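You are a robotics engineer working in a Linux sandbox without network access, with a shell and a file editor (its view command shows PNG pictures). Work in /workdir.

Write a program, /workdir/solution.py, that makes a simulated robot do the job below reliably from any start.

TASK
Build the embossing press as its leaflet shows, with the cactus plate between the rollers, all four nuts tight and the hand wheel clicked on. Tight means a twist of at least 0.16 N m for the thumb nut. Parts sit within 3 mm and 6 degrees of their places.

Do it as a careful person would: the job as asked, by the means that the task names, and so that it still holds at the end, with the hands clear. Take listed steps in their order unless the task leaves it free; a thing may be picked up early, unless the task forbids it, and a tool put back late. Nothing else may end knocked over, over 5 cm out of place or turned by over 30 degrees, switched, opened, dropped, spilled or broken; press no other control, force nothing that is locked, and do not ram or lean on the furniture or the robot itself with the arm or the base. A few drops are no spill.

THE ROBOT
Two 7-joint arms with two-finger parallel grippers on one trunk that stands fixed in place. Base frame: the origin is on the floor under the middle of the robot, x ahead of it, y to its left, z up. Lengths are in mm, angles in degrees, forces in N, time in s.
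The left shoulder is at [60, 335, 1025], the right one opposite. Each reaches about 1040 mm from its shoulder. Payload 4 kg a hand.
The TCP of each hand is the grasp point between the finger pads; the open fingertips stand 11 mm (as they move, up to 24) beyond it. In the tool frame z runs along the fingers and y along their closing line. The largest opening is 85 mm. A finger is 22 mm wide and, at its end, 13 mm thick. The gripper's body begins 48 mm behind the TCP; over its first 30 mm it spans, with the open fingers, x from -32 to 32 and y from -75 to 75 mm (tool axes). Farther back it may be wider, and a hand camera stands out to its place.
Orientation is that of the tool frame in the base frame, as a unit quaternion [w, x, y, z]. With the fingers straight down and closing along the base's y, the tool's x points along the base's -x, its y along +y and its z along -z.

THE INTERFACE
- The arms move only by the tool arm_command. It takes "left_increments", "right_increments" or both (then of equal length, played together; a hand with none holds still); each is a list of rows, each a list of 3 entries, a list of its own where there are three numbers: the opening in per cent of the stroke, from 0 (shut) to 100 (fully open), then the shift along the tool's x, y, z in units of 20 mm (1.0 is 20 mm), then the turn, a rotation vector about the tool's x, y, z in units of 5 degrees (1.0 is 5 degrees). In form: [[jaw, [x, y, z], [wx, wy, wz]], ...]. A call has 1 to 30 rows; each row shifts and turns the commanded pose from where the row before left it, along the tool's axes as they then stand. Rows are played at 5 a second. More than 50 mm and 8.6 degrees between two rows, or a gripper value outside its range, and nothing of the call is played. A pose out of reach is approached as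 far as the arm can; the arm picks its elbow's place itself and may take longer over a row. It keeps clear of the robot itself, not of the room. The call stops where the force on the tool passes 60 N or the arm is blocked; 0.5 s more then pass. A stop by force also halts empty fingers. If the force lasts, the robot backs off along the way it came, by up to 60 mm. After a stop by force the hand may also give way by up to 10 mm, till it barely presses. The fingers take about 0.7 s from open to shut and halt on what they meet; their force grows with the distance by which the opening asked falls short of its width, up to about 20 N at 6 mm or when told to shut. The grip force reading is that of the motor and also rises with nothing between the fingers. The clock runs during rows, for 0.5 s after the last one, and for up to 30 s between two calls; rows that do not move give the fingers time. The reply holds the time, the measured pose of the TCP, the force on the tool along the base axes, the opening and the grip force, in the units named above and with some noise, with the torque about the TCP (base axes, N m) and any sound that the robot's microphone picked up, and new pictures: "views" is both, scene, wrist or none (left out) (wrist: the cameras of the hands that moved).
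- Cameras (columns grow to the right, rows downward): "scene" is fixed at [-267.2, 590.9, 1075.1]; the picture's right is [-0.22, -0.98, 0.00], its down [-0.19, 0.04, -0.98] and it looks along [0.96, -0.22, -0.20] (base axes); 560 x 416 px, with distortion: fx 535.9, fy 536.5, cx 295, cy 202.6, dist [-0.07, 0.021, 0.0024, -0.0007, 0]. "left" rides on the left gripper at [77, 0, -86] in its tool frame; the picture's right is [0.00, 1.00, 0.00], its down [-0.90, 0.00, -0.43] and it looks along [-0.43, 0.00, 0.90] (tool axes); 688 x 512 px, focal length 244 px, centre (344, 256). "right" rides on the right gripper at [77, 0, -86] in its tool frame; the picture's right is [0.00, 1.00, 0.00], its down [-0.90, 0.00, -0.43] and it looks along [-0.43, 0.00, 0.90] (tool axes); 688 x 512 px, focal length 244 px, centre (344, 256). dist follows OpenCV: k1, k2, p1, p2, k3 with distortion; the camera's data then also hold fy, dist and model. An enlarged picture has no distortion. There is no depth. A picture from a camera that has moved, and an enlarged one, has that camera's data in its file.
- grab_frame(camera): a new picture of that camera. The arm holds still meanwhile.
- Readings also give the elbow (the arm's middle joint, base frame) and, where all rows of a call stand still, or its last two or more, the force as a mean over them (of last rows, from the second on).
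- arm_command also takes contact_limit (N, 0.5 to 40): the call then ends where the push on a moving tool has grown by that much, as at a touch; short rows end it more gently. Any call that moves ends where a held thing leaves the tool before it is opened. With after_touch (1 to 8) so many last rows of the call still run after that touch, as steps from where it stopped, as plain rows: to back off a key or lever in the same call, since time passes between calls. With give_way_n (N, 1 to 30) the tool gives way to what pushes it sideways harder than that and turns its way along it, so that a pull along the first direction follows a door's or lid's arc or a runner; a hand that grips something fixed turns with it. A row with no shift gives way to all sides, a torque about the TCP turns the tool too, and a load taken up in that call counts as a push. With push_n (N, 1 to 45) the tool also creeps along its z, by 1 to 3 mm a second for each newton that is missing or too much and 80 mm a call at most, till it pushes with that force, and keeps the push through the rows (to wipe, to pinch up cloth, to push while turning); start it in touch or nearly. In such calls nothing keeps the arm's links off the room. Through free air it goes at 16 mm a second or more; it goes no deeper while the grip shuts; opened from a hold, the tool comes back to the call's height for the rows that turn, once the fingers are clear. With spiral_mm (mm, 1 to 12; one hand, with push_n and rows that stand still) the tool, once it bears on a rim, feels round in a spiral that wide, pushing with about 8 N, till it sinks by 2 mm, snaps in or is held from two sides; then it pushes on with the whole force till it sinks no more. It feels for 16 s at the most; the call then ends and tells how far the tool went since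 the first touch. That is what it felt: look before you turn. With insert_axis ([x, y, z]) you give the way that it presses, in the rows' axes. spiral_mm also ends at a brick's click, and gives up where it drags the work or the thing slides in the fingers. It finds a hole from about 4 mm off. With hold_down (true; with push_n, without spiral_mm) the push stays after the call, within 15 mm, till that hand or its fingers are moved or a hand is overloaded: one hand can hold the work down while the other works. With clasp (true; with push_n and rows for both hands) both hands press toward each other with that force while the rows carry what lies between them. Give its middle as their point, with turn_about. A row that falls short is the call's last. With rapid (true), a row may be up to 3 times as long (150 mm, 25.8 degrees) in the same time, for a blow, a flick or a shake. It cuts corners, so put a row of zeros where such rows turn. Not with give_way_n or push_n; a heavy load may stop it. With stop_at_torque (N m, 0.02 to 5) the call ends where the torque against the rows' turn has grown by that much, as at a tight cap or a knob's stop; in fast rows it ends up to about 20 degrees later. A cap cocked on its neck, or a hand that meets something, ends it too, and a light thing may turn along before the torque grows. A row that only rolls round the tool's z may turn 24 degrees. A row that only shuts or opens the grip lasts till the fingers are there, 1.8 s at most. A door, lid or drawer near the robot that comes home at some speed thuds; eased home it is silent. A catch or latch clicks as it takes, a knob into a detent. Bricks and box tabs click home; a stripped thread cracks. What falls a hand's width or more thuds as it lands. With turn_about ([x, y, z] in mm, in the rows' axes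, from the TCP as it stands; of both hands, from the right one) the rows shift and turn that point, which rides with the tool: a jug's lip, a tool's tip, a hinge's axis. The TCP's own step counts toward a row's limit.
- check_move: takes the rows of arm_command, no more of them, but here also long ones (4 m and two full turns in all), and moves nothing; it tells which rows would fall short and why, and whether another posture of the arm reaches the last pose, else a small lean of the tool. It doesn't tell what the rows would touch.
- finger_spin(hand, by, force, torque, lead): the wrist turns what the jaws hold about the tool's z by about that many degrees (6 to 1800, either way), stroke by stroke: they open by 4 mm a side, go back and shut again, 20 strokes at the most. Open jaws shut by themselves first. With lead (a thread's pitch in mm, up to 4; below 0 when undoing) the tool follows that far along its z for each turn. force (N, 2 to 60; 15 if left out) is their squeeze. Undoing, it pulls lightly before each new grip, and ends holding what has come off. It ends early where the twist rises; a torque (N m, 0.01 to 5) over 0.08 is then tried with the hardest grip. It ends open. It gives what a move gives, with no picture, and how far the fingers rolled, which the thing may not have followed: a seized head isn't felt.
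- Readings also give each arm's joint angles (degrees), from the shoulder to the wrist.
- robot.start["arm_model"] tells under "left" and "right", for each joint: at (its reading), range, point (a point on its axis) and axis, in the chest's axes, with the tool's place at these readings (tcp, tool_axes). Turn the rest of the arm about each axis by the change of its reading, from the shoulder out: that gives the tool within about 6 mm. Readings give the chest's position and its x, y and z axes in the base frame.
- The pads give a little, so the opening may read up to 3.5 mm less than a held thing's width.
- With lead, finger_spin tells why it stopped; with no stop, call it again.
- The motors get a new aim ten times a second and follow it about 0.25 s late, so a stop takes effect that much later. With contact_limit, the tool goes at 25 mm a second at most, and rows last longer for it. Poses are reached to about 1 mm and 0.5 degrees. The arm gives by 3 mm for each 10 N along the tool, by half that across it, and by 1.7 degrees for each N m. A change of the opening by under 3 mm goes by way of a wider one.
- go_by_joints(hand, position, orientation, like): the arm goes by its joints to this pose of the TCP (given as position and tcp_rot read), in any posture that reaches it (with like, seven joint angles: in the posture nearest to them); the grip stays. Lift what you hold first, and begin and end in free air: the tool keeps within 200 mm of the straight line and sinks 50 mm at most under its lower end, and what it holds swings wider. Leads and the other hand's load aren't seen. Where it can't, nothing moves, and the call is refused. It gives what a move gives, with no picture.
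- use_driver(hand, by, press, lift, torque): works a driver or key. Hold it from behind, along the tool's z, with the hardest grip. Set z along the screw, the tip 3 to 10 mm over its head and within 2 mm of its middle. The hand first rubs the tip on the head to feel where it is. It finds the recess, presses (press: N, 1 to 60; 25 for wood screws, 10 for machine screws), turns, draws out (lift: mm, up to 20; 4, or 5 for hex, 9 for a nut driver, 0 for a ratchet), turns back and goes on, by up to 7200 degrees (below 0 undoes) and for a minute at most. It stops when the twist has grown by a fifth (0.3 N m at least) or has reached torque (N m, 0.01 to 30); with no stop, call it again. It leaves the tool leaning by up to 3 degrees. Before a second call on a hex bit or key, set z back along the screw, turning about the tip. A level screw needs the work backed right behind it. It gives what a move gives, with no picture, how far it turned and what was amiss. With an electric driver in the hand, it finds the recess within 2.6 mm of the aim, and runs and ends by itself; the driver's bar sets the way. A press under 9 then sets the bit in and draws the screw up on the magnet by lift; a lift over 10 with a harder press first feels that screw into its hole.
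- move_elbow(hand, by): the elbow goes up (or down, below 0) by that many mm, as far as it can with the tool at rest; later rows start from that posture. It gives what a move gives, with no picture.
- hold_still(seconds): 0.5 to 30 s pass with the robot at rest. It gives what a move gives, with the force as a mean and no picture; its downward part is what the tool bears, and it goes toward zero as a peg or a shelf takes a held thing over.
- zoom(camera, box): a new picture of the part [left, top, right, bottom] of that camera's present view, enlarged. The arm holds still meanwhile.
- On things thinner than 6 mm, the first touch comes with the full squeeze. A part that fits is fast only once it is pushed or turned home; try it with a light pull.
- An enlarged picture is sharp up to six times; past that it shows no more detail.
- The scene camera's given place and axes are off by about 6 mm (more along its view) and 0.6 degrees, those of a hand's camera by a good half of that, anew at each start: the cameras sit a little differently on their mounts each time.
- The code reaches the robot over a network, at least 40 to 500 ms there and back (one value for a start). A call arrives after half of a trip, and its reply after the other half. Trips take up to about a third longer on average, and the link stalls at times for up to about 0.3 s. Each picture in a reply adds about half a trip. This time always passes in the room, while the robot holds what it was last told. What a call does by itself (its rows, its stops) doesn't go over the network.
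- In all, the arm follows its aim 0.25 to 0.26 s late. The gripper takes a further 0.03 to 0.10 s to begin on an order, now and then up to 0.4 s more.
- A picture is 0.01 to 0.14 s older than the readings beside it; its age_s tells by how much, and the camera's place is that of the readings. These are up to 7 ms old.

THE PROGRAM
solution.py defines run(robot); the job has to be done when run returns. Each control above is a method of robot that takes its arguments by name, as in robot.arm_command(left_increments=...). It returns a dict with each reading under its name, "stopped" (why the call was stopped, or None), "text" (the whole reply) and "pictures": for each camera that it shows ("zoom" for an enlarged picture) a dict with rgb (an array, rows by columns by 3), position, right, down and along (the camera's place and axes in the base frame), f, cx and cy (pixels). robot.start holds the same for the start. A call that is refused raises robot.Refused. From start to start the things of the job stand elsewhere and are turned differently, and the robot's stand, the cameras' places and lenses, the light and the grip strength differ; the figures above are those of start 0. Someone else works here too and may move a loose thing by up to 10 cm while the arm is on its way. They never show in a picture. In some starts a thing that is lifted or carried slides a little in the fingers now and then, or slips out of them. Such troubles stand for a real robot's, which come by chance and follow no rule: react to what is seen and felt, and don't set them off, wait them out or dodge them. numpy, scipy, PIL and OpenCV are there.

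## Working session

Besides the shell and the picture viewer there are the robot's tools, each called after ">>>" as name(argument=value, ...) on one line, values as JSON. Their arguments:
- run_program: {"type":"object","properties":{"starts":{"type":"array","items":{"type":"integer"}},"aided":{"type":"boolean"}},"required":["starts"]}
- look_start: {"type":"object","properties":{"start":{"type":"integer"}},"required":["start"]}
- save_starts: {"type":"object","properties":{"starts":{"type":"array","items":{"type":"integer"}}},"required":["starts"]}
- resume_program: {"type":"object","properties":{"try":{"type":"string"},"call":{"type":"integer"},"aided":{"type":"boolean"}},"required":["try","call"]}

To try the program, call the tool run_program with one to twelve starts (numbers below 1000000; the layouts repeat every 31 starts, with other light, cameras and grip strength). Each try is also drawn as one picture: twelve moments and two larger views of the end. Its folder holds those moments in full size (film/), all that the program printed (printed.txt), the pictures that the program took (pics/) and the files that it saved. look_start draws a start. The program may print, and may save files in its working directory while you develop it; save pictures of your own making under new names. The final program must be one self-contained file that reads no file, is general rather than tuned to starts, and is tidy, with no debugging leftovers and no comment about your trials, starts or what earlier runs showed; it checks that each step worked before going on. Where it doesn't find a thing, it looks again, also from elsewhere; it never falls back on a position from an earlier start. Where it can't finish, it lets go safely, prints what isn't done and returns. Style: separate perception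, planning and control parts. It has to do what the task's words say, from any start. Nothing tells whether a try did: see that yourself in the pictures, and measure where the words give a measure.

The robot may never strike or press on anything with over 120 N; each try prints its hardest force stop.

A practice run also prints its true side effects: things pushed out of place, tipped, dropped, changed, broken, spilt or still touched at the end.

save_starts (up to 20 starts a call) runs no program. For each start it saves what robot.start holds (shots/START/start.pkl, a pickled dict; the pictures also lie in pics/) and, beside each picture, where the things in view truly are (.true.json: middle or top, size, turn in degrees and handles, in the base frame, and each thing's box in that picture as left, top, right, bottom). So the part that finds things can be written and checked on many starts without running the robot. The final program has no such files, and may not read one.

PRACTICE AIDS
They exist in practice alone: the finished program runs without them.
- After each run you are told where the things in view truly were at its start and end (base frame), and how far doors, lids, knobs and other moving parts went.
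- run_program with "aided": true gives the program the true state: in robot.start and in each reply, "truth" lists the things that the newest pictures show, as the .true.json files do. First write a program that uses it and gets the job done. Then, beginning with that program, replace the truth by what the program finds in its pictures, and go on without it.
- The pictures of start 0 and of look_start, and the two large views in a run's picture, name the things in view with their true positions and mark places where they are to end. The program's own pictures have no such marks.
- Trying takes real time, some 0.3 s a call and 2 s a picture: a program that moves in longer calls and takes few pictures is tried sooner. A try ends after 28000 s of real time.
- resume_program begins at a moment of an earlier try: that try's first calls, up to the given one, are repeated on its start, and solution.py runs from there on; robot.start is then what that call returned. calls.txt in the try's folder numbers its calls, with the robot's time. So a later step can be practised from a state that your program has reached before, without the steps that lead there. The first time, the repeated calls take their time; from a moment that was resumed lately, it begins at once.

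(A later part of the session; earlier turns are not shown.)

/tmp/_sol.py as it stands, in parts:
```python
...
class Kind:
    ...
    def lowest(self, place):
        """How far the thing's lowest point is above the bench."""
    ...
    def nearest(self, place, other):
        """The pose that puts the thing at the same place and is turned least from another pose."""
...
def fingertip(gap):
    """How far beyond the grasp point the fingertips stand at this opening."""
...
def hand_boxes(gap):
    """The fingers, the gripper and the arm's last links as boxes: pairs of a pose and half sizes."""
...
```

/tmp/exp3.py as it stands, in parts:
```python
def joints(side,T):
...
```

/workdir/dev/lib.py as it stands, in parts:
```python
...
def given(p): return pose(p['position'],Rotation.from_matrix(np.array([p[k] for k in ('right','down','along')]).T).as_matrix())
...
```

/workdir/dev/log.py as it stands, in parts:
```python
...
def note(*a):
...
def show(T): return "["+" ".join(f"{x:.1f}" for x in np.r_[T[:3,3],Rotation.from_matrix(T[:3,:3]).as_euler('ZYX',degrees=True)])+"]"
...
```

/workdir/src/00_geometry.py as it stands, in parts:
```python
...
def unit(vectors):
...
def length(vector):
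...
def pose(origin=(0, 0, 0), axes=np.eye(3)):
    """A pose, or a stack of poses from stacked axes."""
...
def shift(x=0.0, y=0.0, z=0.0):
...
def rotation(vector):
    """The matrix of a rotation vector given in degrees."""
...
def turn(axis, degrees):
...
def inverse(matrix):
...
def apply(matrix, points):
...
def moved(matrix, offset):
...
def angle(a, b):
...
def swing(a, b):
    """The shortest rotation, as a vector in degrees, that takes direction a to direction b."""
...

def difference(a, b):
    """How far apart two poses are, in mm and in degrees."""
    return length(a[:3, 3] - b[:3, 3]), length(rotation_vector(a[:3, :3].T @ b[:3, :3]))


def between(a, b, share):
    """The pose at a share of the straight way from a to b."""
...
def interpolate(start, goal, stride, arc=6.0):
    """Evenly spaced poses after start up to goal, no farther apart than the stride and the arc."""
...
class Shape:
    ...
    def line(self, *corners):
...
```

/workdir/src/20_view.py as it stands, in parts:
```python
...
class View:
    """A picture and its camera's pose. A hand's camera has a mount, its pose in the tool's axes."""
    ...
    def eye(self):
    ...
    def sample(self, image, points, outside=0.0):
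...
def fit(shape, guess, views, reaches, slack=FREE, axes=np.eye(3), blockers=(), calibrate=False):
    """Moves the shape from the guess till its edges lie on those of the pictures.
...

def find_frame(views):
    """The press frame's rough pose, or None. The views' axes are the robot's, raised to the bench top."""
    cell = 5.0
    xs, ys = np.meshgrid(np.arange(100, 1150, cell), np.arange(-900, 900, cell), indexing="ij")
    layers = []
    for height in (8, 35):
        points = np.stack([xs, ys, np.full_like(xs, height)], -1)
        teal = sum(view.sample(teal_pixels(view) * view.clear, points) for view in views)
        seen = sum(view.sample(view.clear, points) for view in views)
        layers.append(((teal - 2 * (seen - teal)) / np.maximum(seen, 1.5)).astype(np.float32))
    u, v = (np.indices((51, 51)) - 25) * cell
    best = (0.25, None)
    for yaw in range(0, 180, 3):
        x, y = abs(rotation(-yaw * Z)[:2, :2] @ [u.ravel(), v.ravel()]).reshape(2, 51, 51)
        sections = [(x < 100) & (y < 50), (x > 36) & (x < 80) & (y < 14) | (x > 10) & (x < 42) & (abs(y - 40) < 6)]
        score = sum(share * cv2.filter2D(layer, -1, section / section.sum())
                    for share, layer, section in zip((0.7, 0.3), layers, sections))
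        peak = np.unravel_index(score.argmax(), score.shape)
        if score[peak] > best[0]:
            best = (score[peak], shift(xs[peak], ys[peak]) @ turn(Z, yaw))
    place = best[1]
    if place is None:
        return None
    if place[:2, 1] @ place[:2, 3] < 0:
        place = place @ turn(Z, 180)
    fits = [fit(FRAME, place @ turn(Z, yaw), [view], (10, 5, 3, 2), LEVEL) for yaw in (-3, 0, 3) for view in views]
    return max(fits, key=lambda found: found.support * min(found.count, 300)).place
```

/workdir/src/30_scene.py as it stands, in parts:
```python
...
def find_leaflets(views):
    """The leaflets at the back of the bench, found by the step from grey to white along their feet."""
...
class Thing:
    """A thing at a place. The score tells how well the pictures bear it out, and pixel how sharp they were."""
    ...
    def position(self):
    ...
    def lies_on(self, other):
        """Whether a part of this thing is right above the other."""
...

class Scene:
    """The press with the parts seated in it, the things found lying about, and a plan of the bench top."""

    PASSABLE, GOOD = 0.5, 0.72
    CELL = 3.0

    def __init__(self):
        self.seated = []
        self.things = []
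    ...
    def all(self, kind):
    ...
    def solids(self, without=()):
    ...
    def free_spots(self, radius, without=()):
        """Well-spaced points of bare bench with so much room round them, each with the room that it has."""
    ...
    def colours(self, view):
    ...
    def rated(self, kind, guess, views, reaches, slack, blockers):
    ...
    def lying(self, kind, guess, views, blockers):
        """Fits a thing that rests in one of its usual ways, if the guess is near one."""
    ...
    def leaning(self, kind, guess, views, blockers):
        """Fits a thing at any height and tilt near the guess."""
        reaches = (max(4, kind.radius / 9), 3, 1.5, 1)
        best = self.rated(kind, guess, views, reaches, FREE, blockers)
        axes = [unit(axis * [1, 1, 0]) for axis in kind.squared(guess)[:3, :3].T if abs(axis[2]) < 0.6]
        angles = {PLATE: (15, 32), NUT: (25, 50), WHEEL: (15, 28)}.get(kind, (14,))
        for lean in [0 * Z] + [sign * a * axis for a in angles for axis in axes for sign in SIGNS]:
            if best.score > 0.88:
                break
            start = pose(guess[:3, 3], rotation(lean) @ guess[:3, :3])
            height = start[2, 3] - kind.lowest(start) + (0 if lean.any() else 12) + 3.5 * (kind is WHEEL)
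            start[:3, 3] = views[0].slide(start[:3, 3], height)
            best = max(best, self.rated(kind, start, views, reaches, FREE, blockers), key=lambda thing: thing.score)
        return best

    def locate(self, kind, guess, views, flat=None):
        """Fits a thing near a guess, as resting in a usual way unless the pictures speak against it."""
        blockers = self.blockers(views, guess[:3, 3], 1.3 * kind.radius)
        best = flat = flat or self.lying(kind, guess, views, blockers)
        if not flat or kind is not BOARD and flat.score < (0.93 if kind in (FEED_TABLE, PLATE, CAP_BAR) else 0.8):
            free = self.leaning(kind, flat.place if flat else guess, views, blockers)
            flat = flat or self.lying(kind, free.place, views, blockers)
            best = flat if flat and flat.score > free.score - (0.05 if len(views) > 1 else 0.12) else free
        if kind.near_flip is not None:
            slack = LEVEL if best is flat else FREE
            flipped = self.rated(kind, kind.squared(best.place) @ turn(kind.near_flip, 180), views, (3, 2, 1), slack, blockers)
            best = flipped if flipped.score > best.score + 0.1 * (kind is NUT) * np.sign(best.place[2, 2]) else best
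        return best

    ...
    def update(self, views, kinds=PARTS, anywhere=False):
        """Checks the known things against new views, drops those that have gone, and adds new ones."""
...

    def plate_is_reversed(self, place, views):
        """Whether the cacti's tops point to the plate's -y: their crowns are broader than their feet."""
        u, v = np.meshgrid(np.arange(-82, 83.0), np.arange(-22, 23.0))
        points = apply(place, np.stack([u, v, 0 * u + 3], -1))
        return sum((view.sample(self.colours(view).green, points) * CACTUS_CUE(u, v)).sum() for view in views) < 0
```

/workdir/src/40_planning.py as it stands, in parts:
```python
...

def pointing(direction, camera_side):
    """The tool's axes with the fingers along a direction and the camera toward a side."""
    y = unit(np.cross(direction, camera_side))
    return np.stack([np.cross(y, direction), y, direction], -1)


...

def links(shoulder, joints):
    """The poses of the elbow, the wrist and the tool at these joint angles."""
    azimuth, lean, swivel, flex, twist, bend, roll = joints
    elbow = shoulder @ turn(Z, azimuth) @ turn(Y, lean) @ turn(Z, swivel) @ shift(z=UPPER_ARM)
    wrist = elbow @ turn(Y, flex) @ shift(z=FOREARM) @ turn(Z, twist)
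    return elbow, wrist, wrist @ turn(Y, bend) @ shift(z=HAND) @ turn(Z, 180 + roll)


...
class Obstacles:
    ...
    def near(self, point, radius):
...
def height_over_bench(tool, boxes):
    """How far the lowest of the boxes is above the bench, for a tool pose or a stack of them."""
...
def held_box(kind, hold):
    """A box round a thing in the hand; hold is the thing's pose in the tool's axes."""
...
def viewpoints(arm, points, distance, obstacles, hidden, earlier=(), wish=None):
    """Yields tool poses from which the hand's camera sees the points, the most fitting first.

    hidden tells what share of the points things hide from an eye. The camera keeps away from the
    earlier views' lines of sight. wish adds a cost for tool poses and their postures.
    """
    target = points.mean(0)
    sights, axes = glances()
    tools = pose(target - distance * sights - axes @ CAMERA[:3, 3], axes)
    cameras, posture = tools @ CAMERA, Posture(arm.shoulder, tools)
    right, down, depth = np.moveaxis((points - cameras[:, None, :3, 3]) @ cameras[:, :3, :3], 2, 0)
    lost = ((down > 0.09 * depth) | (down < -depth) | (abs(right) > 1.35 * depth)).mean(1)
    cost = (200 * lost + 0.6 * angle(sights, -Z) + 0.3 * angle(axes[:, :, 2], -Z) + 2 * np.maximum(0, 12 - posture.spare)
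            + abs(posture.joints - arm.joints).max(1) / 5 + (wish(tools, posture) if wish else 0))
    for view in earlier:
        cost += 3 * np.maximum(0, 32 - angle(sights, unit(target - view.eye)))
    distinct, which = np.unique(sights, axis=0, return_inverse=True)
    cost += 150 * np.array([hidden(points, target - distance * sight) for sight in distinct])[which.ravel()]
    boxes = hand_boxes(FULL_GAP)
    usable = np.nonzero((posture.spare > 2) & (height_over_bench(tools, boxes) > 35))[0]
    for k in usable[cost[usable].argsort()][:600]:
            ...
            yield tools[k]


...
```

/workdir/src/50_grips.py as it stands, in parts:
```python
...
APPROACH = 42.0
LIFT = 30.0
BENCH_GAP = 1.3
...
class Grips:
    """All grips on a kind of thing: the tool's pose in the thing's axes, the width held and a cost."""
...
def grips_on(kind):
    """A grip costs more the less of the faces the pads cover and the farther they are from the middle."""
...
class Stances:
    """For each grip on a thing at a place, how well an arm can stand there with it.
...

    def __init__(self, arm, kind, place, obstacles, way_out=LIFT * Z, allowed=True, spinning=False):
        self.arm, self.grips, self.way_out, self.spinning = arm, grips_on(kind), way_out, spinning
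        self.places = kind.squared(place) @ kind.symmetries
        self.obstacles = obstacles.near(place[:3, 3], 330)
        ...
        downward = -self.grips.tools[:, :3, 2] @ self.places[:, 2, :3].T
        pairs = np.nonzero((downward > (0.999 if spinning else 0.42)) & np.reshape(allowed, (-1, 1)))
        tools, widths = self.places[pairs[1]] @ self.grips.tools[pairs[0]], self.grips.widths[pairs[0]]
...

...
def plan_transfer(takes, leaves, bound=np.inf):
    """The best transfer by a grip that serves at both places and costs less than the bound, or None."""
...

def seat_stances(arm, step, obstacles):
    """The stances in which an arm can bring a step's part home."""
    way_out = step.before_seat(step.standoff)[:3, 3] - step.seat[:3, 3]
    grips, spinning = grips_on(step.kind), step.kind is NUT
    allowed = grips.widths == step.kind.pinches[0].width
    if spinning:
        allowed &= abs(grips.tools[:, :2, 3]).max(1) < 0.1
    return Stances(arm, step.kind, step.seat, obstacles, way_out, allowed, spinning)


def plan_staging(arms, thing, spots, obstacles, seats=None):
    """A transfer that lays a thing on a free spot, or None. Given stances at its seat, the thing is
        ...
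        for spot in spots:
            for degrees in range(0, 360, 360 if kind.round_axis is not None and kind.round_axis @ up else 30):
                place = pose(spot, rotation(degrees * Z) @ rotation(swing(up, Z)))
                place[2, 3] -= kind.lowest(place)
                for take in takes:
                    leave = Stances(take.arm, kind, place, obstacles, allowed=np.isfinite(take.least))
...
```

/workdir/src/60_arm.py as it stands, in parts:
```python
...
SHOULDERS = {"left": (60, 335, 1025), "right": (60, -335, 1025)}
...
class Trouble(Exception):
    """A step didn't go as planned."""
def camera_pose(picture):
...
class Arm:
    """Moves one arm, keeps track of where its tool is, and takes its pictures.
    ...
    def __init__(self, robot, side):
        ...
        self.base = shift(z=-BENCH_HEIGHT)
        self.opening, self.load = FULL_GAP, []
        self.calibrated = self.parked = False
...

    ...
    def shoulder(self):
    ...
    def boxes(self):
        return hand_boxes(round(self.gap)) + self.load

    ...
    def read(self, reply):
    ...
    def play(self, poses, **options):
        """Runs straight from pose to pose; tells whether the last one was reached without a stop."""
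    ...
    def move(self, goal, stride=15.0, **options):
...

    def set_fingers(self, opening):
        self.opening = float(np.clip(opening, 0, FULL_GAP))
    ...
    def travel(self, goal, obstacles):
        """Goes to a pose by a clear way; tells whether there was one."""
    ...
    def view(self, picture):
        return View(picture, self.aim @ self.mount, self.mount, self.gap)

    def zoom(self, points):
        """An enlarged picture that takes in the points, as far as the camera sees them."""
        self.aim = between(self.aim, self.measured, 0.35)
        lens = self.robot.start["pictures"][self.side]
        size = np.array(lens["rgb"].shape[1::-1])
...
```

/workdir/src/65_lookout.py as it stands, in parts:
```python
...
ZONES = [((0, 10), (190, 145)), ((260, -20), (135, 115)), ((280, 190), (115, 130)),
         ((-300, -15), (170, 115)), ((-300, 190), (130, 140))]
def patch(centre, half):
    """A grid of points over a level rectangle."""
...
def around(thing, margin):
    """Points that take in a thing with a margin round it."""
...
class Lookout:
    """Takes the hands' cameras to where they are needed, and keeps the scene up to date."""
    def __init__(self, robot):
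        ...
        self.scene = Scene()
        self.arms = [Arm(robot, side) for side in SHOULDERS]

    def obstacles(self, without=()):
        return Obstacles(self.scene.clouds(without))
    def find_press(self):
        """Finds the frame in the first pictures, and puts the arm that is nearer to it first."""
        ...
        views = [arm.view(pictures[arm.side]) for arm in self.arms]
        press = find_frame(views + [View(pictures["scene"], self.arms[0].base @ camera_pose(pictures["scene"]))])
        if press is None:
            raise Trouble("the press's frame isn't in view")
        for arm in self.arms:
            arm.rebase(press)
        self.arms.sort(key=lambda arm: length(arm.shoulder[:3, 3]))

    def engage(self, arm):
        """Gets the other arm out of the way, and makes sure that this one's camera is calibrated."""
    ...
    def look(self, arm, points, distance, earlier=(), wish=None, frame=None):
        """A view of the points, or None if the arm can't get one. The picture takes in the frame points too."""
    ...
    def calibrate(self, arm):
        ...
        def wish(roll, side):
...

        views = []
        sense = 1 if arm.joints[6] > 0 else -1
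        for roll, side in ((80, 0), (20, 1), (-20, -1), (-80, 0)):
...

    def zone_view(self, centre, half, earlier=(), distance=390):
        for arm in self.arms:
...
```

View /workdir/view/a.png

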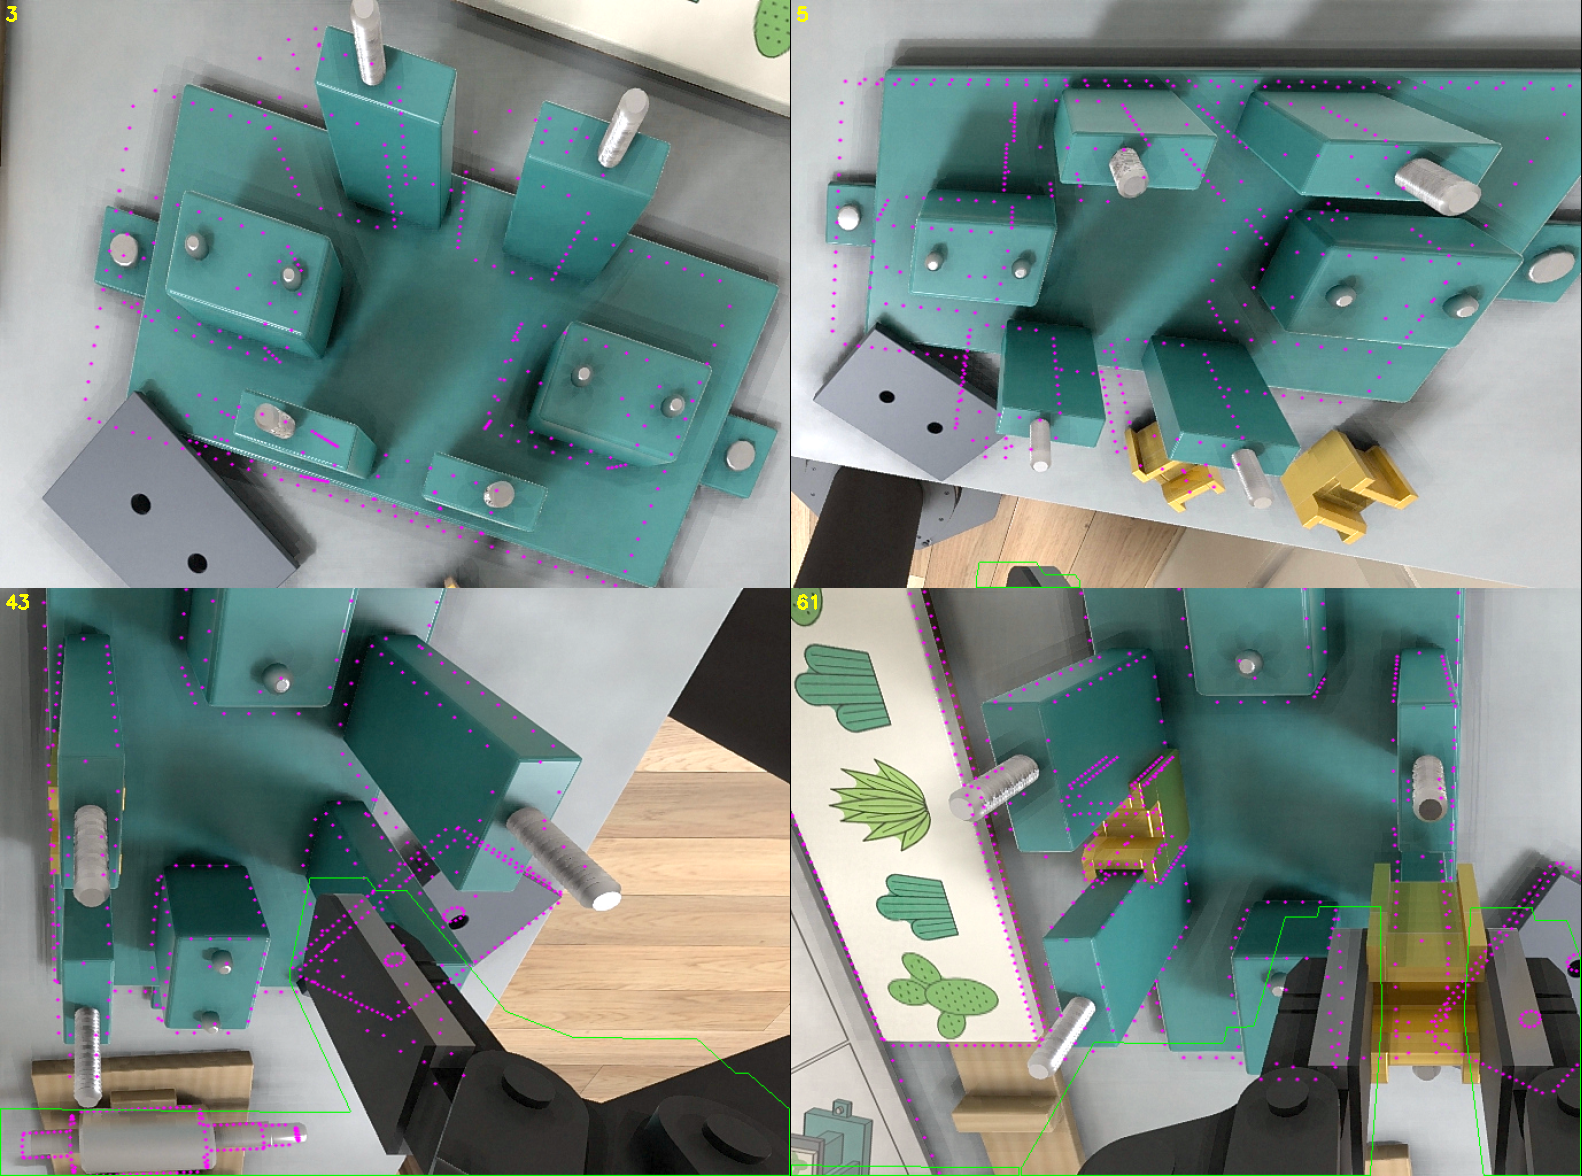

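```bash
cd /workdir; python3 - <<'E'
import re
def sub(f,a,b,n=1):
    s=open(f).read(); assert a in s,(f,a); open(f,'w').write(s.replace(a,b) if n==0 else s.replace(a,b,n))
f='src/20_view.py'
sub(f,'''def find_frame(views):
    """The press frame's rough pose, or None. The views' axes are the robot's, raised to the bench top."""
    cell = 5.0
    xs, ys = np.meshgrid(np.arange(100, 1150, cell), np.arange(-900, 900, cell), indexing="ij")
    layers = []
    for height in (8, 35):
        points = np.stack([xs, ys, np.full_like(xs, height)], -1)''','''def find_frame(views, base):
    """The rough pose of the press's frame, with its front toward the robot's base, or None."""
    cell = 5.0
    xs, ys = np.meshgrid(np.arange(100, 1150, cell), np.arange(-900, 900, cell), indexing="ij")
    layers = []
    for height in (8, 35):
        points = apply(base, np.stack([xs, ys, np.full_like(xs, BENCH_HEIGHT + height)], -1))''')
sub(f,"best = (score[peak], shift(xs[peak], ys[peak]) @ turn(Z, yaw))","best = (score[peak], shift(xs[peak], ys[peak], BENCH_HEIGHT) @ turn(Z, yaw))")
sub(f,"fits = [fit(FRAME, place @ turn(Z, yaw)","fits = [fit(FRAME, base @ place @ turn(Z, yaw)")
s=open(f).read()+'''

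PRESS_SLACK = (2.5, 2.5, 0.6, 0.1, 0.1, 0.4)
JUST_TAKEN = (2.5, 0.6, 1.0, 1.0, 3.0, 1.0)
CARRIED = (0.6, 0.3, 0.6, 0.5, 1.0, 0.5)
SLID = (2.0, 0.4, 12.0, 0.7, 8.0, 0.7)


def find_in_hand(shape, tool, hold, view, slack, blockers):
    """Fits a held thing near its hold, its pose in the tool's axes, or else where it may have slid or swung to."""
    guess, closing = tool @ hold, tool[:3, 1]
    best = fit(shape, guess, [view], (2.5, 1.5, 1), slack, tool[:3, :3], blockers)
    if best.support > 0.8:
        return best
    axes = pointing(unit(closing * closing[2] - Z), tool[:3, 0])
    pads = tool @ shift(z=fingertip(view.gap) - 8)
    slid = [fit(shape, pads @ turn(Y, a) @ inverse(pads) @ guess, [view], (12, 6, 3, 1.5, 1), SLID, axes, blockers)
            for a in (0, -7, 7, -15, 15, -25, 25)]
    slid = max(slid, key=lambda found: found.support * min(found.count, best.count))
    note("   slid", show(inverse(guess) @ slid.place), slid.support, slid.count, "firm", best.support, best.count)
    return slid if slid.support * min(slid.count, best.count) > (best.support + 0.12) * best.count else best
'''
open(f,'w').write(s)

f='src/40_planning.py'
s=open(f).read(); i=s.index('def pointing('); j=s.index('def links(')
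helpers=s[i:j]; open(f,'w').write(s[:i]+s[j:])
sub('src/00_geometry.py','def difference(a, b):',helpers+'def difference(a, b):')
sub(f,'''The camera keeps away from the
    earlier views' lines of sight.''','''The camera keeps away from the
    lines of sight of the earlier eyes.''')
sub(f,'''    for view in earlier:
        cost += 3 * np.maximum(0, 32 - angle(sights, unit(target - view.eye)))''','''    for eye in earlier:
        cost += 3 * np.maximum(0, 32 - angle(sights, unit(target - eye)))''')

f='src/30_scene.py'
sub(f,'''            flat = flat or self.lying(kind, free.place, views, blockers)
''','''            flat = max(filter(None, (flat, self.lying(kind, free.place, views, blockers))), key=by_score, default=None)
''')
sub(f,'key=lambda thing: thing.score)','key=by_score)')
sub(f,'''class Scene:''','''def by_score(thing):
    return thing.score


class Scene:''')
s=open(f).read(); i=s.index('    def plate_is_reversed')
s=s[:i]+'''    def right_way_round(self, plate, views):
        """The plate's pose with the cacti's tops toward its +y: their arms are on that side of its middle line."""
        u, v = np.meshgrid(np.arange(-84, 85.0), np.arange(-22, 23.0))
        points = apply(plate.place, np.stack([u, v, 0 * u + 3], -1))
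        green = sum(view.sample(self.colours(view).green * view.clear, points) for view in views)
        arms = (abs(abs(u) - 80) < 3) | (abs(abs(u) - 54) < 3)
        balance = (green * arms * np.sign(v) * (abs(abs(v) - 7) < 5)).sum() / (green[arms].sum() + 1)
        note("plate balance", balance, green.sum())
        return plate.place if balance > 0 else plate.place @ turn(Z, 180)

    def recheck(self, thing, view):
        """The thing as one more view shows it near its known place, at the known height and tilt."""
        blockers = self.solids([thing])
        return self.rated(thing.kind, thing.place, [view], (5, 2.5, 1), (4, 4, 0.3, 0.5, 0.5, 3), blockers)

    def press_offset(self, view, extra):
        """Where a view shows the press, which should be at the origin. extra are solids that may hide it."""
        found = fit(FRAME, np.eye(4), [view], (4, 2, 1), PRESS_SLACK, blockers=self.solids()[1:] + extra)
        note("press", show(found.place), found.support, found.count)
        return found.place if found.support > 0.35 else np.eye(4)
'''
open(f,'w').write(s)

f='src/50_grips.py'
sub(f,'''    def __init__(self, arm, kind, place, obstacles, way_out=LIFT * Z, allowed=True, spinning=False):
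        self.arm, self.grips, self.way_out, self.spinning = arm, grips_on(kind), way_out, spinning''','''    def __init__(self, arm, kind, place, obstacles, way_out=LIFT * Z, allowed=True, spinning=False, grips=None):
        self.arm, self.grips, self.way_out, self.spinning = arm, grips or grips_on(kind), way_out, spinning''')
sub(f,'(0.999 if spinning else 0.42)','(0.998 if spinning else 0.42)')
sub(f,'''def seat_stances(arm, step, obstacles):''','''def seat_stances(arm, step, obstacles, grips=None):''')
sub(f,'''    grips, spinning = grips_on(step.kind), step.kind is NUT''','''    grips, spinning = grips or grips_on(step.kind), step.kind is NUT''')
sub(f,'''.max(1) < 0.1
    return Stances(arm, step.kind, step.seat, obstacles, way_out, allowed, spinning)''','''.max(1) < 2
    return Stances(arm, step.kind, step.seat, obstacles, way_out, allowed, spinning, grips)


@dataclass
class Load:
    """A thing in the hand: its pose in the tool's axes, the width held and the opening that frees it."""
    kind: Kind
    hold: np.ndarray
    width: float
    opening: float

    @property
    def grips(self):
        return Grips(inverse(self.hold)[None], np.array([self.width]), np.zeros(1))


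def places_on(spot, kind, up):
    """Poses in which a thing lies on a spot of the bench with one of its axes up."""
    for degrees in range(0, 360, 360 if kind.round_axis is not None and kind.round_axis @ up else 30):
        place = pose(spot, rotation(degrees * Z) @ rotation(swing(up, Z) if up[2] > -0.5 else 180 * X))
        yield moved(place, -kind.lowest(place) * Z)


def plan_put_down(arm, load, spots, obstacles):
    """A stance in which an arm can lay what it holds on a free spot, or None."""
    for (up, _), spot in itertools.product(load.kind.rests, spots):
        stances = [Stances(arm, load.kind, place, obstacles, grips=load.grips).best(0)
                   for place in places_on(spot, load.kind, up)]
        if any(stances):
            return min(filter(None, stances), key=lambda stance: stance.cost)
    return None''')
sub(f,'''            for degrees in range(0, 360, 360 if kind.round_axis is not None and kind.round_axis @ up else 30):
                place = pose(spot, rotation(degrees * Z) @ rotation(swing(up, Z)))
                place[2, 3] -= kind.lowest(place)
''','''            for place in places_on(spot, kind, up):
''')

f='src/60_arm.py'
sub(f,'self.opening, self.load = FULL_GAP, []','self.opening, self.load = FULL_GAP, None')
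sub(f,'return hand_boxes(round(self.gap)) + self.load','''return hand_boxes(round(self.gap)) + ([held_box(self.load.kind, self.load.hold)] if self.load else [])

    @property
    def holding(self):
        return self.load is not None and -4.5 < self.gap - self.load.width < 2.5''')
sub(f,'return View(picture, self.aim @ self.mount, self.mount, self.gap)','return View(picture, between(self.aim, self.measured, 0.25) @ self.mount, self.mount, self.gap)')
sub(f,'        self.aim = between(self.aim, self.measured, 0.35)\n','')
sub(f,'''    def set_fingers(self, opening):''','''    def push(self, direction, force, spiral=0.0, rows=3):
        """Bears on along a direction with a force, feeling round for the way in if a spiral is given."""
        options = {"spiral_mm": spiral} if spiral else {}
        self.play([self.aim] * rows, push_n=force, insert_axis=(direction @ self.aim[:3, :3]).tolist(), **options)
        self.aim = self.measured

    def spin(self, **options):
        self.read(self.robot.finger_spin(hand=self.side, **options))
        self.aim, self.opening = self.measured, self.gap

    def set_fingers(self, opening):''')

f='src/65_lookout.py'
sub(f,'''        press = find_frame(views + [View(pictures["scene"], self.arms[0].base @ camera_pose(pictures["scene"]))])
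        if press is None:
            raise Trouble("the press's frame isn't in view")
        for arm in self.arms:
            arm.rebase(press)
        self.arms.sort(key=lambda arm: length(arm.shoulder[:3, 3]))
''','''        base = self.arms[0].base
        press = find_frame(views + [View(pictures["scene"], base @ camera_pose(pictures["scene"]))], base)
        if press is None:
            raise Trouble("the press's frame isn't in view")
        self.rebase(press)
        self.arms.sort(key=lambda arm: length(arm.shoulder[:3, 3]))

    def rebase(self, press):
        for arm in self.arms:
            if not arm.calibrated:
                arm.rebase(press)
''')
s=open(f).read(); i=s.index('        views = []\n        sense'); j=s.index('    def zone_view')
s=s[:i]+'''        eyes, top = [], apply(shift(z=40), patch((0, 0), (90, 45)))
        for distance in (240, 270, 220):
            if not self.arms[0].calibrated:
                view = self.look(arm, patch((0, 0), (150, 100)), distance + 60, eyes)
                press = view and find_frame([view], arm.base)
                self.rebase(np.eye(4) if press is None else press)
            views, sense = [], 1 if arm.joints[6] > 0 else -1
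            for roll, side in ((80, 0), (20, 1), (-20, -1), (-80, 0)):
                view = self.look(arm, top, distance, eyes[-1:], wish(sense * roll, side), FRAME.corners)
                if view:
                    views.append(view)
                    eyes.append(view.eye)
            if len(views) > 1:
                found = fit(FRAME, np.eye(4), views, (12, 8, 6, 4, 2, 1, 1), (30, 30, 0.3, 0.02, 0.02, 3), calibrate=True)
                note("calibration", arm.side, show(found.place), show(found.mount), found.support, found.count)
                if found.support > 0.58:
                    self.rebase(found.place)
                    arm.mount, arm.calibrated = arm.mount @ found.mount, True
                    return
        raise Trouble(f"the {arm.side} camera gets no clear view of the frame")

'''+s[j:]
open(f,'w').write(s)
sub(f,'''        self.arms = [Arm(robot, side) for side in SHOULDERS]
''','''        self.arms = [Arm(robot, side) for side in SHOULDERS]
        self.sightings = []
''')
s=open(f).read(); i=s.index('    def zone_view')
s=s[:i]+'''    def glance(self, arm, points, distance, frame=None):
        """A view of the points from a side that they haven't been seen from, or None."""
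        target = points.mean(0)
        earlier = [eye for eye, seen in self.sightings if length(seen - target) < 25]
        view = self.look(arm, points, distance, earlier[-5:], frame=frame)
        if view:
            self.sightings.append((view.eye, target))
        return view

    def zone_view(self, centre, half, distance):
        for arm in self.arms:
            if length(arm.shoulder[:2, 3] - centre) < 1100:
                self.engage(arm)
                view = self.glance(arm, patch(centre, half), distance)
                if view:
                    return view
        return None

    def survey(self):
        """Looks over the whole bench for the tall things and the parts."""
        views = list(filter(None, (self.zone_view(*zone, 390) for zone in ZONES)))
        self.scene.things += [Thing(LEAFLET, place) for place in find_leaflets(views)]
        for kinds, view in itertools.product(([BOARD], PARTS), views):
            self.scene.update([view], kinds)
        note("survey", *[f"\\n  {thing.kind.name} {show(thing.place)} {thing.score:.2f}" for thing in self.scene.things])

    def hunt(self, kind, near):
        """Looks for a missing part, first round a point and then zone by zone; tells whether one turned up."""
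        known = list(self.scene.all(kind))
        zones = sorted(ZONES, key=lambda zone: length(near[:2] - zone[0]))
        for centre, half in [(near[:2], (125, 125))] * 2 + zones * 2:
            view = self.zone_view(centre, half, 340)
            if view:
                self.scene.update([view], [kind] + [other for other in PARTS if other is not kind], anywhere=True)
                if any(thing not in known for thing in self.scene.all(kind)):
                    return True
        return False

    def inspect(self, thing):
        """Looks closely at a thing from two sides. Gives it as it is found then, or None if it isn't there."""
        kind, point = thing.kind, thing.position.copy()
        for arm in sorted(self.arms, key=lambda arm: max(length((arm.shoulder[:3, 3] - point)[:2]), 860)):
            self.engage(arm)
            views = list(filter(None, (self.glance(arm, around(thing, 8), 150 + kind.radius, around(thing, 45))
                                       for _ in range(2))))
            if views:
                self.scene.update(views, [kind] + [other for other in PARTS if other is not kind], kind is STEEL_ROLLER)
                found = min(self.scene.all(kind), key=lambda other: length(other.position - point), default=None)
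                if found is None or length(found.position - point) > kind.radius + 15:
                    return None
                if kind is PLATE:
                    found.place = self.scene.right_way_round(found, views)
                note("inspected", show(found.place), found.score)
                return found
        raise Trouble(f"no camera can be brought near the {kind.name}")
'''
open(f,'w').write(s)
E
cat > src/70_job.py <<'E'


# ======================================================================================
# Control: handling the parts
# ======================================================================================

class Handler:
    """Takes things up, carries them, lays them down, and gets the hands free after a mishap."""

    def __init__(self, lookout):
        self.lookout, self.scene = lookout, lookout.scene
        self.way_out = None

    def carry(self, arm, goal):
        if not arm.travel(goal, self.lookout.obstacles()):
            raise Trouble(f"the {arm.side} arm finds no clear way")

    def take(self, thing, transfer):
        arm, stance, kind = transfer.arm, transfer.take, thing.kind
        self.lookout.engage(arm)
        self.carry(arm, stance.tool @ shift(z=-APPROACH))
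        seen = self.scene.recheck(thing, arm.zoom(around(thing, 15)))
        note("hover", show(seen.place), seen.score, difference(seen.place, thing.place))
        if seen.score < 0.55 * thing.score:
            raise Trouble(f"the {kind.name} is no longer where it was")
        tool = kind.nearest(seen.place, thing.place) @ inverse(thing.place) @ stance.tool
        tool[2, 3] += max(0.0, BENCH_GAP - height_over_bench(tool, hand_boxes(transfer.width)))
        arm.opening, self.way_out = stance.opening, tool @ shift(z=-APPROACH)
        arm.play([self.way_out] * 2 + [self.way_out @ shift(z=8)])
        if not arm.move(tool, 4, contact_limit=6) and (inverse(arm.measured) @ tool)[2, 3] > 2.5:
            raise Trouble(f"the fingers met something on their way to the {kind.name}")
        arm.set_fingers(0)
        arm.load = Load(kind, transfer.hold, transfer.width, transfer.leave.opening)
        if not arm.holding:
            arm.load, arm.opening = None, stance.opening
            raise Trouble(f"the fingers didn't close on the {kind.name}")
        self.scene.things.remove(thing)
        self.way_out = moved(arm.aim, LIFT * Z)
        if not arm.move(self.way_out, 6):
            raise Trouble(f"the {kind.name} didn't come up")
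        self.way_out = None
        self.check_hold(arm, JUST_TAKEN)

    def check_hold(self, arm, slack, points=np.zeros((0, 3))):
        """Finds how the held thing sits in the hand, by a view that also takes in the points. Gives the view."""
        load = arm.load
        if not arm.holding:
            raise Trouble(f"the {load.kind.name} has left the hand")
        view = arm.zoom(np.vstack([around(Thing(load.kind, arm.aim @ load.hold), 12), points]))
        tool = view.pose @ inverse(arm.mount)
        found = find_in_hand(load.kind.shape, tool, load.hold, view, slack, self.scene.solids())
        note("in hand", show(inverse(tool @ load.hold) @ found.place), found.support, found.count)
        if found.support < 0.35 and found.count > 20:
            raise Trouble(f"the {load.kind.name} doesn't sit in the hand as it should")
        load.hold = inverse(tool) @ load.kind.nearest(found.place, tool @ load.hold)
        return view

    def let_go(self, arm):
        opening, arm.load = arm.load.opening, None
        arm.set_fingers(opening)
        self.way_out = arm.aim @ shift(z=-APPROACH)
        self.withdraw(arm)

    def withdraw(self, arm):
        """Takes the hand back the way it came in."""
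        way_out, self.way_out = self.way_out, None
        if way_out is not None:
            arm.move(way_out, 8)
        if not arm.load and arm.opening < FULL_GAP:
            arm.set_fingers(FULL_GAP)

    def lay(self, arm, place):
        """Lays the held thing down at a place on the bench."""
        kind = arm.load.kind
        self.carry(arm, moved(place, LIFT * Z) @ inverse(arm.load.hold))
        self.check_hold(arm, CARRIED)
        self.way_out, tool = arm.aim, place @ inverse(arm.load.hold)
        poses = interpolate(arm.aim, moved(tool, 5 * Z), 5) + interpolate(moved(tool, 5 * Z), moved(tool, -3 * Z), 1.5)
        arm.play(poses, contact_limit=3)
        if not arm.holding or (arm.measured - tool)[2, 3] > 8:
            raise Trouble(f"the {kind.name} didn't come down on the bench")
        self.scene.things.append(Thing(kind, place, self.scene.GOOD, 1.0))
        self.let_go(arm)

    def spots(self, thing):
        """Free spots for a thing, the handiest first."""
        def cost(spot):
            point, room = spot
            main, other = (length((arm.shoulder[:3, 3] - point)[:2]) for arm in self.lookout.arms)
            return (2 * max(0, thing.kind.radius + 30 - room) + max(0, main - 660) + 0.3 * max(0, other - 800)
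                    + 0.05 * length(point - thing.position))

        spots = self.scene.free_spots(min(thing.kind.radius, 45) + 4, [thing])
        return [point for point, _ in sorted(spots, key=cost)[:6]]

    def free_hand(self, arm):
        """Ends a move that went wrong: what is still held is laid down, and what has dropped is looked for."""
        load, point = arm.load, arm.measured[:3, 3]
        if load and not arm.holding:
            arm.load, arm.opening = None, load.opening
        self.withdraw(arm)
        if arm.load:
            spots = self.spots(Thing(load.kind, arm.aim @ load.hold))
            stance = plan_put_down(arm, load, spots, self.lookout.obstacles())
            if stance is None:
                raise Trouble(f"there is no place to lay the {load.kind.name}")
            load.opening = stance.opening
            self.lay(arm, stance.tool @ load.hold)
        elif load:
            self.lookout.hunt(load.kind, point)


# ======================================================================================
# Control: the job
# ======================================================================================

PRESS_TOP = np.array(list(itertools.product((-60, 60), (-48, 48), (30, 96))))
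NUT_PITCH = 1.0
NUT_TORQUE = 0.25


class Builder:
    """Works through the leaflet's steps."""

    ATTEMPTS = 7

    def __init__(self, robot):
        self.lookout = Lookout(robot)
        self.handler = Handler(self.lookout)
        self.scene, self.arms = self.lookout.scene, self.lookout.arms

    def align(self, arm, step, seat):
        """Brings the held part in line with its seat, by pictures that show both it and the frame."""
        load = arm.load
        for _ in range(3):
            view = self.handler.check_hold(arm, CARRIED, PRESS_TOP)
            offset = self.scene.press_offset(view, [(step.kind.shape, arm.aim @ load.hold)])
            arm.aim = between(arm.aim, inverse(offset) @ arm.aim, 0.9)
            goal = moved(seat, -step.standoff * np.array(step.way_in))
            distance, degrees = difference(arm.aim @ load.hold, goal)
            if not arm.move(goal @ inverse(load.hold), 5, contact_limit=6):
                raise Trouble(f"the {step.kind.name} met something before its seat")
            if distance < 3.5 and degrees < 2.5:
                return

    def insert(self, arm, step, seat):
        """Moves the aligned part in till it bears on something; gives how far it then is from its seat."""
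        way, home = np.array(step.way_in, float), seat @ inverse(arm.load.hold)

        def to_go():
            return (home - arm.measured)[:3, 3] @ way

        marks = [(step.entry + 2, 5), (max(step.entry - 5, 3), 2), (3, 5), (-2.5, 1.5)]
        poses = [arm.aim]
        for distance, stride in marks:
            if distance < (home - poses[-1])[:3, 3] @ way:
                poses += interpolate(poses[-1], moved(home, -distance * way), stride)
        arm.play(poses[1:], contact_limit=6)
        note("inserted", to_go(), show(inverse(home) @ arm.measured), arm.force)
        if to_go() > 2.5 and arm.holding:
            arm.push(way, 20 if step.kind is WHEEL else 10, spiral=4)
            note("spiralled", to_go(), show(inverse(home) @ arm.measured), arm.force)
        return to_go()

    def tighten(self, arm, step, seat):
        home = seat @ inverse(arm.load.hold)
        for _ in range(4):
            arm.spin(by=1800, force=15, torque=NUT_TORQUE, lead=NUT_PITCH)
            note("spun", show(inverse(home) @ arm.measured))
            if (arm.measured - home)[2, 3] < 1.5:
                break

    def seat(self, step, thing, transfer):
        """Takes a part up and puts it in its seat."""
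        arm, kind, handler = transfer.arm, step.kind, self.handler
        seat = transfer.leave.tool @ transfer.hold
        handler.take(thing, transfer)
        handler.carry(arm, moved(seat, -step.standoff * np.array(step.way_in)) @ inverse(arm.load.hold))
        for _ in range(3):
            self.align(arm, step, seat)
            handler.way_out = arm.aim
            to_go = self.insert(arm, step, seat)
            if kind is NUT:
                self.tighten(arm, step, seat)
                break
            handler.check_hold(arm, CARRIED, PRESS_TOP)
            to_go = (seat - arm.measured @ arm.load.hold)[:3, 3] @ step.way_in
            note("to go", to_go)
            if to_go < 3:
                break
            handler.withdraw(arm)
        else:
            raise Trouble(f"the {kind.name} doesn't go in")
        handler.let_go(arm)
        part = Thing(kind, step.seat)
        view = arm.zoom(np.vstack([around(part, 5), PRESS_TOP]))
        view.pose = inverse(self.scene.press_offset(view, [(kind.shape, step.seat)])) @ view.pose
        seen = fit(kind.shape, step.seat, [view], (4, 2, 1), (2, 2, 2, 2, 2, 2), blockers=self.scene.solids())
        note("SEATED", step.name, show(inverse(step.seat) @ seen.place), seen.support, seen.count)
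        self.scene.seated.append(part)

    def attempt(self, step):
        """Does the next thing that brings a step nearer."""
        kind, main = step.kind, self.arms[0]
        if not self.scene.all(kind) and not self.lookout.hunt(kind, main.aim[:3, 3]):
            raise Trouble(f"no {kind.name} can be found")
        wanted = min(self.scene.all(kind), key=lambda thing: length(thing.position[:2] - main.shoulder[:2, 3]) - 300 * thing.score)
        point = wanted.position.copy()
        thing = self.lookout.inspect(wanted)
        if thing is None:
            self.lookout.hunt(kind, point)
            return
        on_top = [other for other in self.scene.things if other is not thing and other.kind in PARTS and other.lies_on(thing)]
        if on_top:
            thing, seats = on_top[0], None
            obstacles = self.lookout.obstacles([thing])
        else:
            obstacles = self.lookout.obstacles([thing])
            seats = seat_stances(main, step, obstacles)
            transfer = plan_transfer(Stances(main, kind, thing.place, obstacles), seats)
            if transfer:
                note("TRANSFER", step.name, show(inverse(transfer.hold)), show(transfer.take.tool), show(transfer.leave.tool), transfer.take.opening, transfer.leave.opening, transfer.cost)
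                self.seat(step, thing, transfer)
                return
        transfer = plan_staging(self.arms, thing, self.handler.spots(thing), obstacles, seats)
        if transfer is None:
            raise Trouble(f"the {thing.kind.name} can't be taken hold of")
        note("STAGING", thing.kind.name, transfer.arm.side, show(inverse(transfer.hold)), show(transfer.take.tool), show(transfer.leave.tool), transfer.cost)
        self.handler.take(thing, transfer)
        self.handler.lay(transfer.arm, transfer.leave.tool @ transfer.hold)

    def build(self):
        self.lookout.find_press()
        self.lookout.survey()
        for done, step in enumerate(STEPS):
            note("STEP", step.name)
            for _ in range(self.ATTEMPTS):
                try:
                    for arm in self.arms:
                        if arm.load or self.handler.way_out is not None and not arm.parked:
                            self.handler.free_hand(arm)
                    self.attempt(step)
                except Trouble as trouble:
                    print(f"{step.name}: {trouble}")
                    note("TROUBLE", trouble)
                if len(self.scene.seated) > done:
                    break
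            else:
                raise Trouble(step.name)


def run(robot):
    Builder(robot).build()
E
python3 dev/build.py; python3 -m pyflakes solution.py 2>/dev/null | head
```

```text
2129 lines
```

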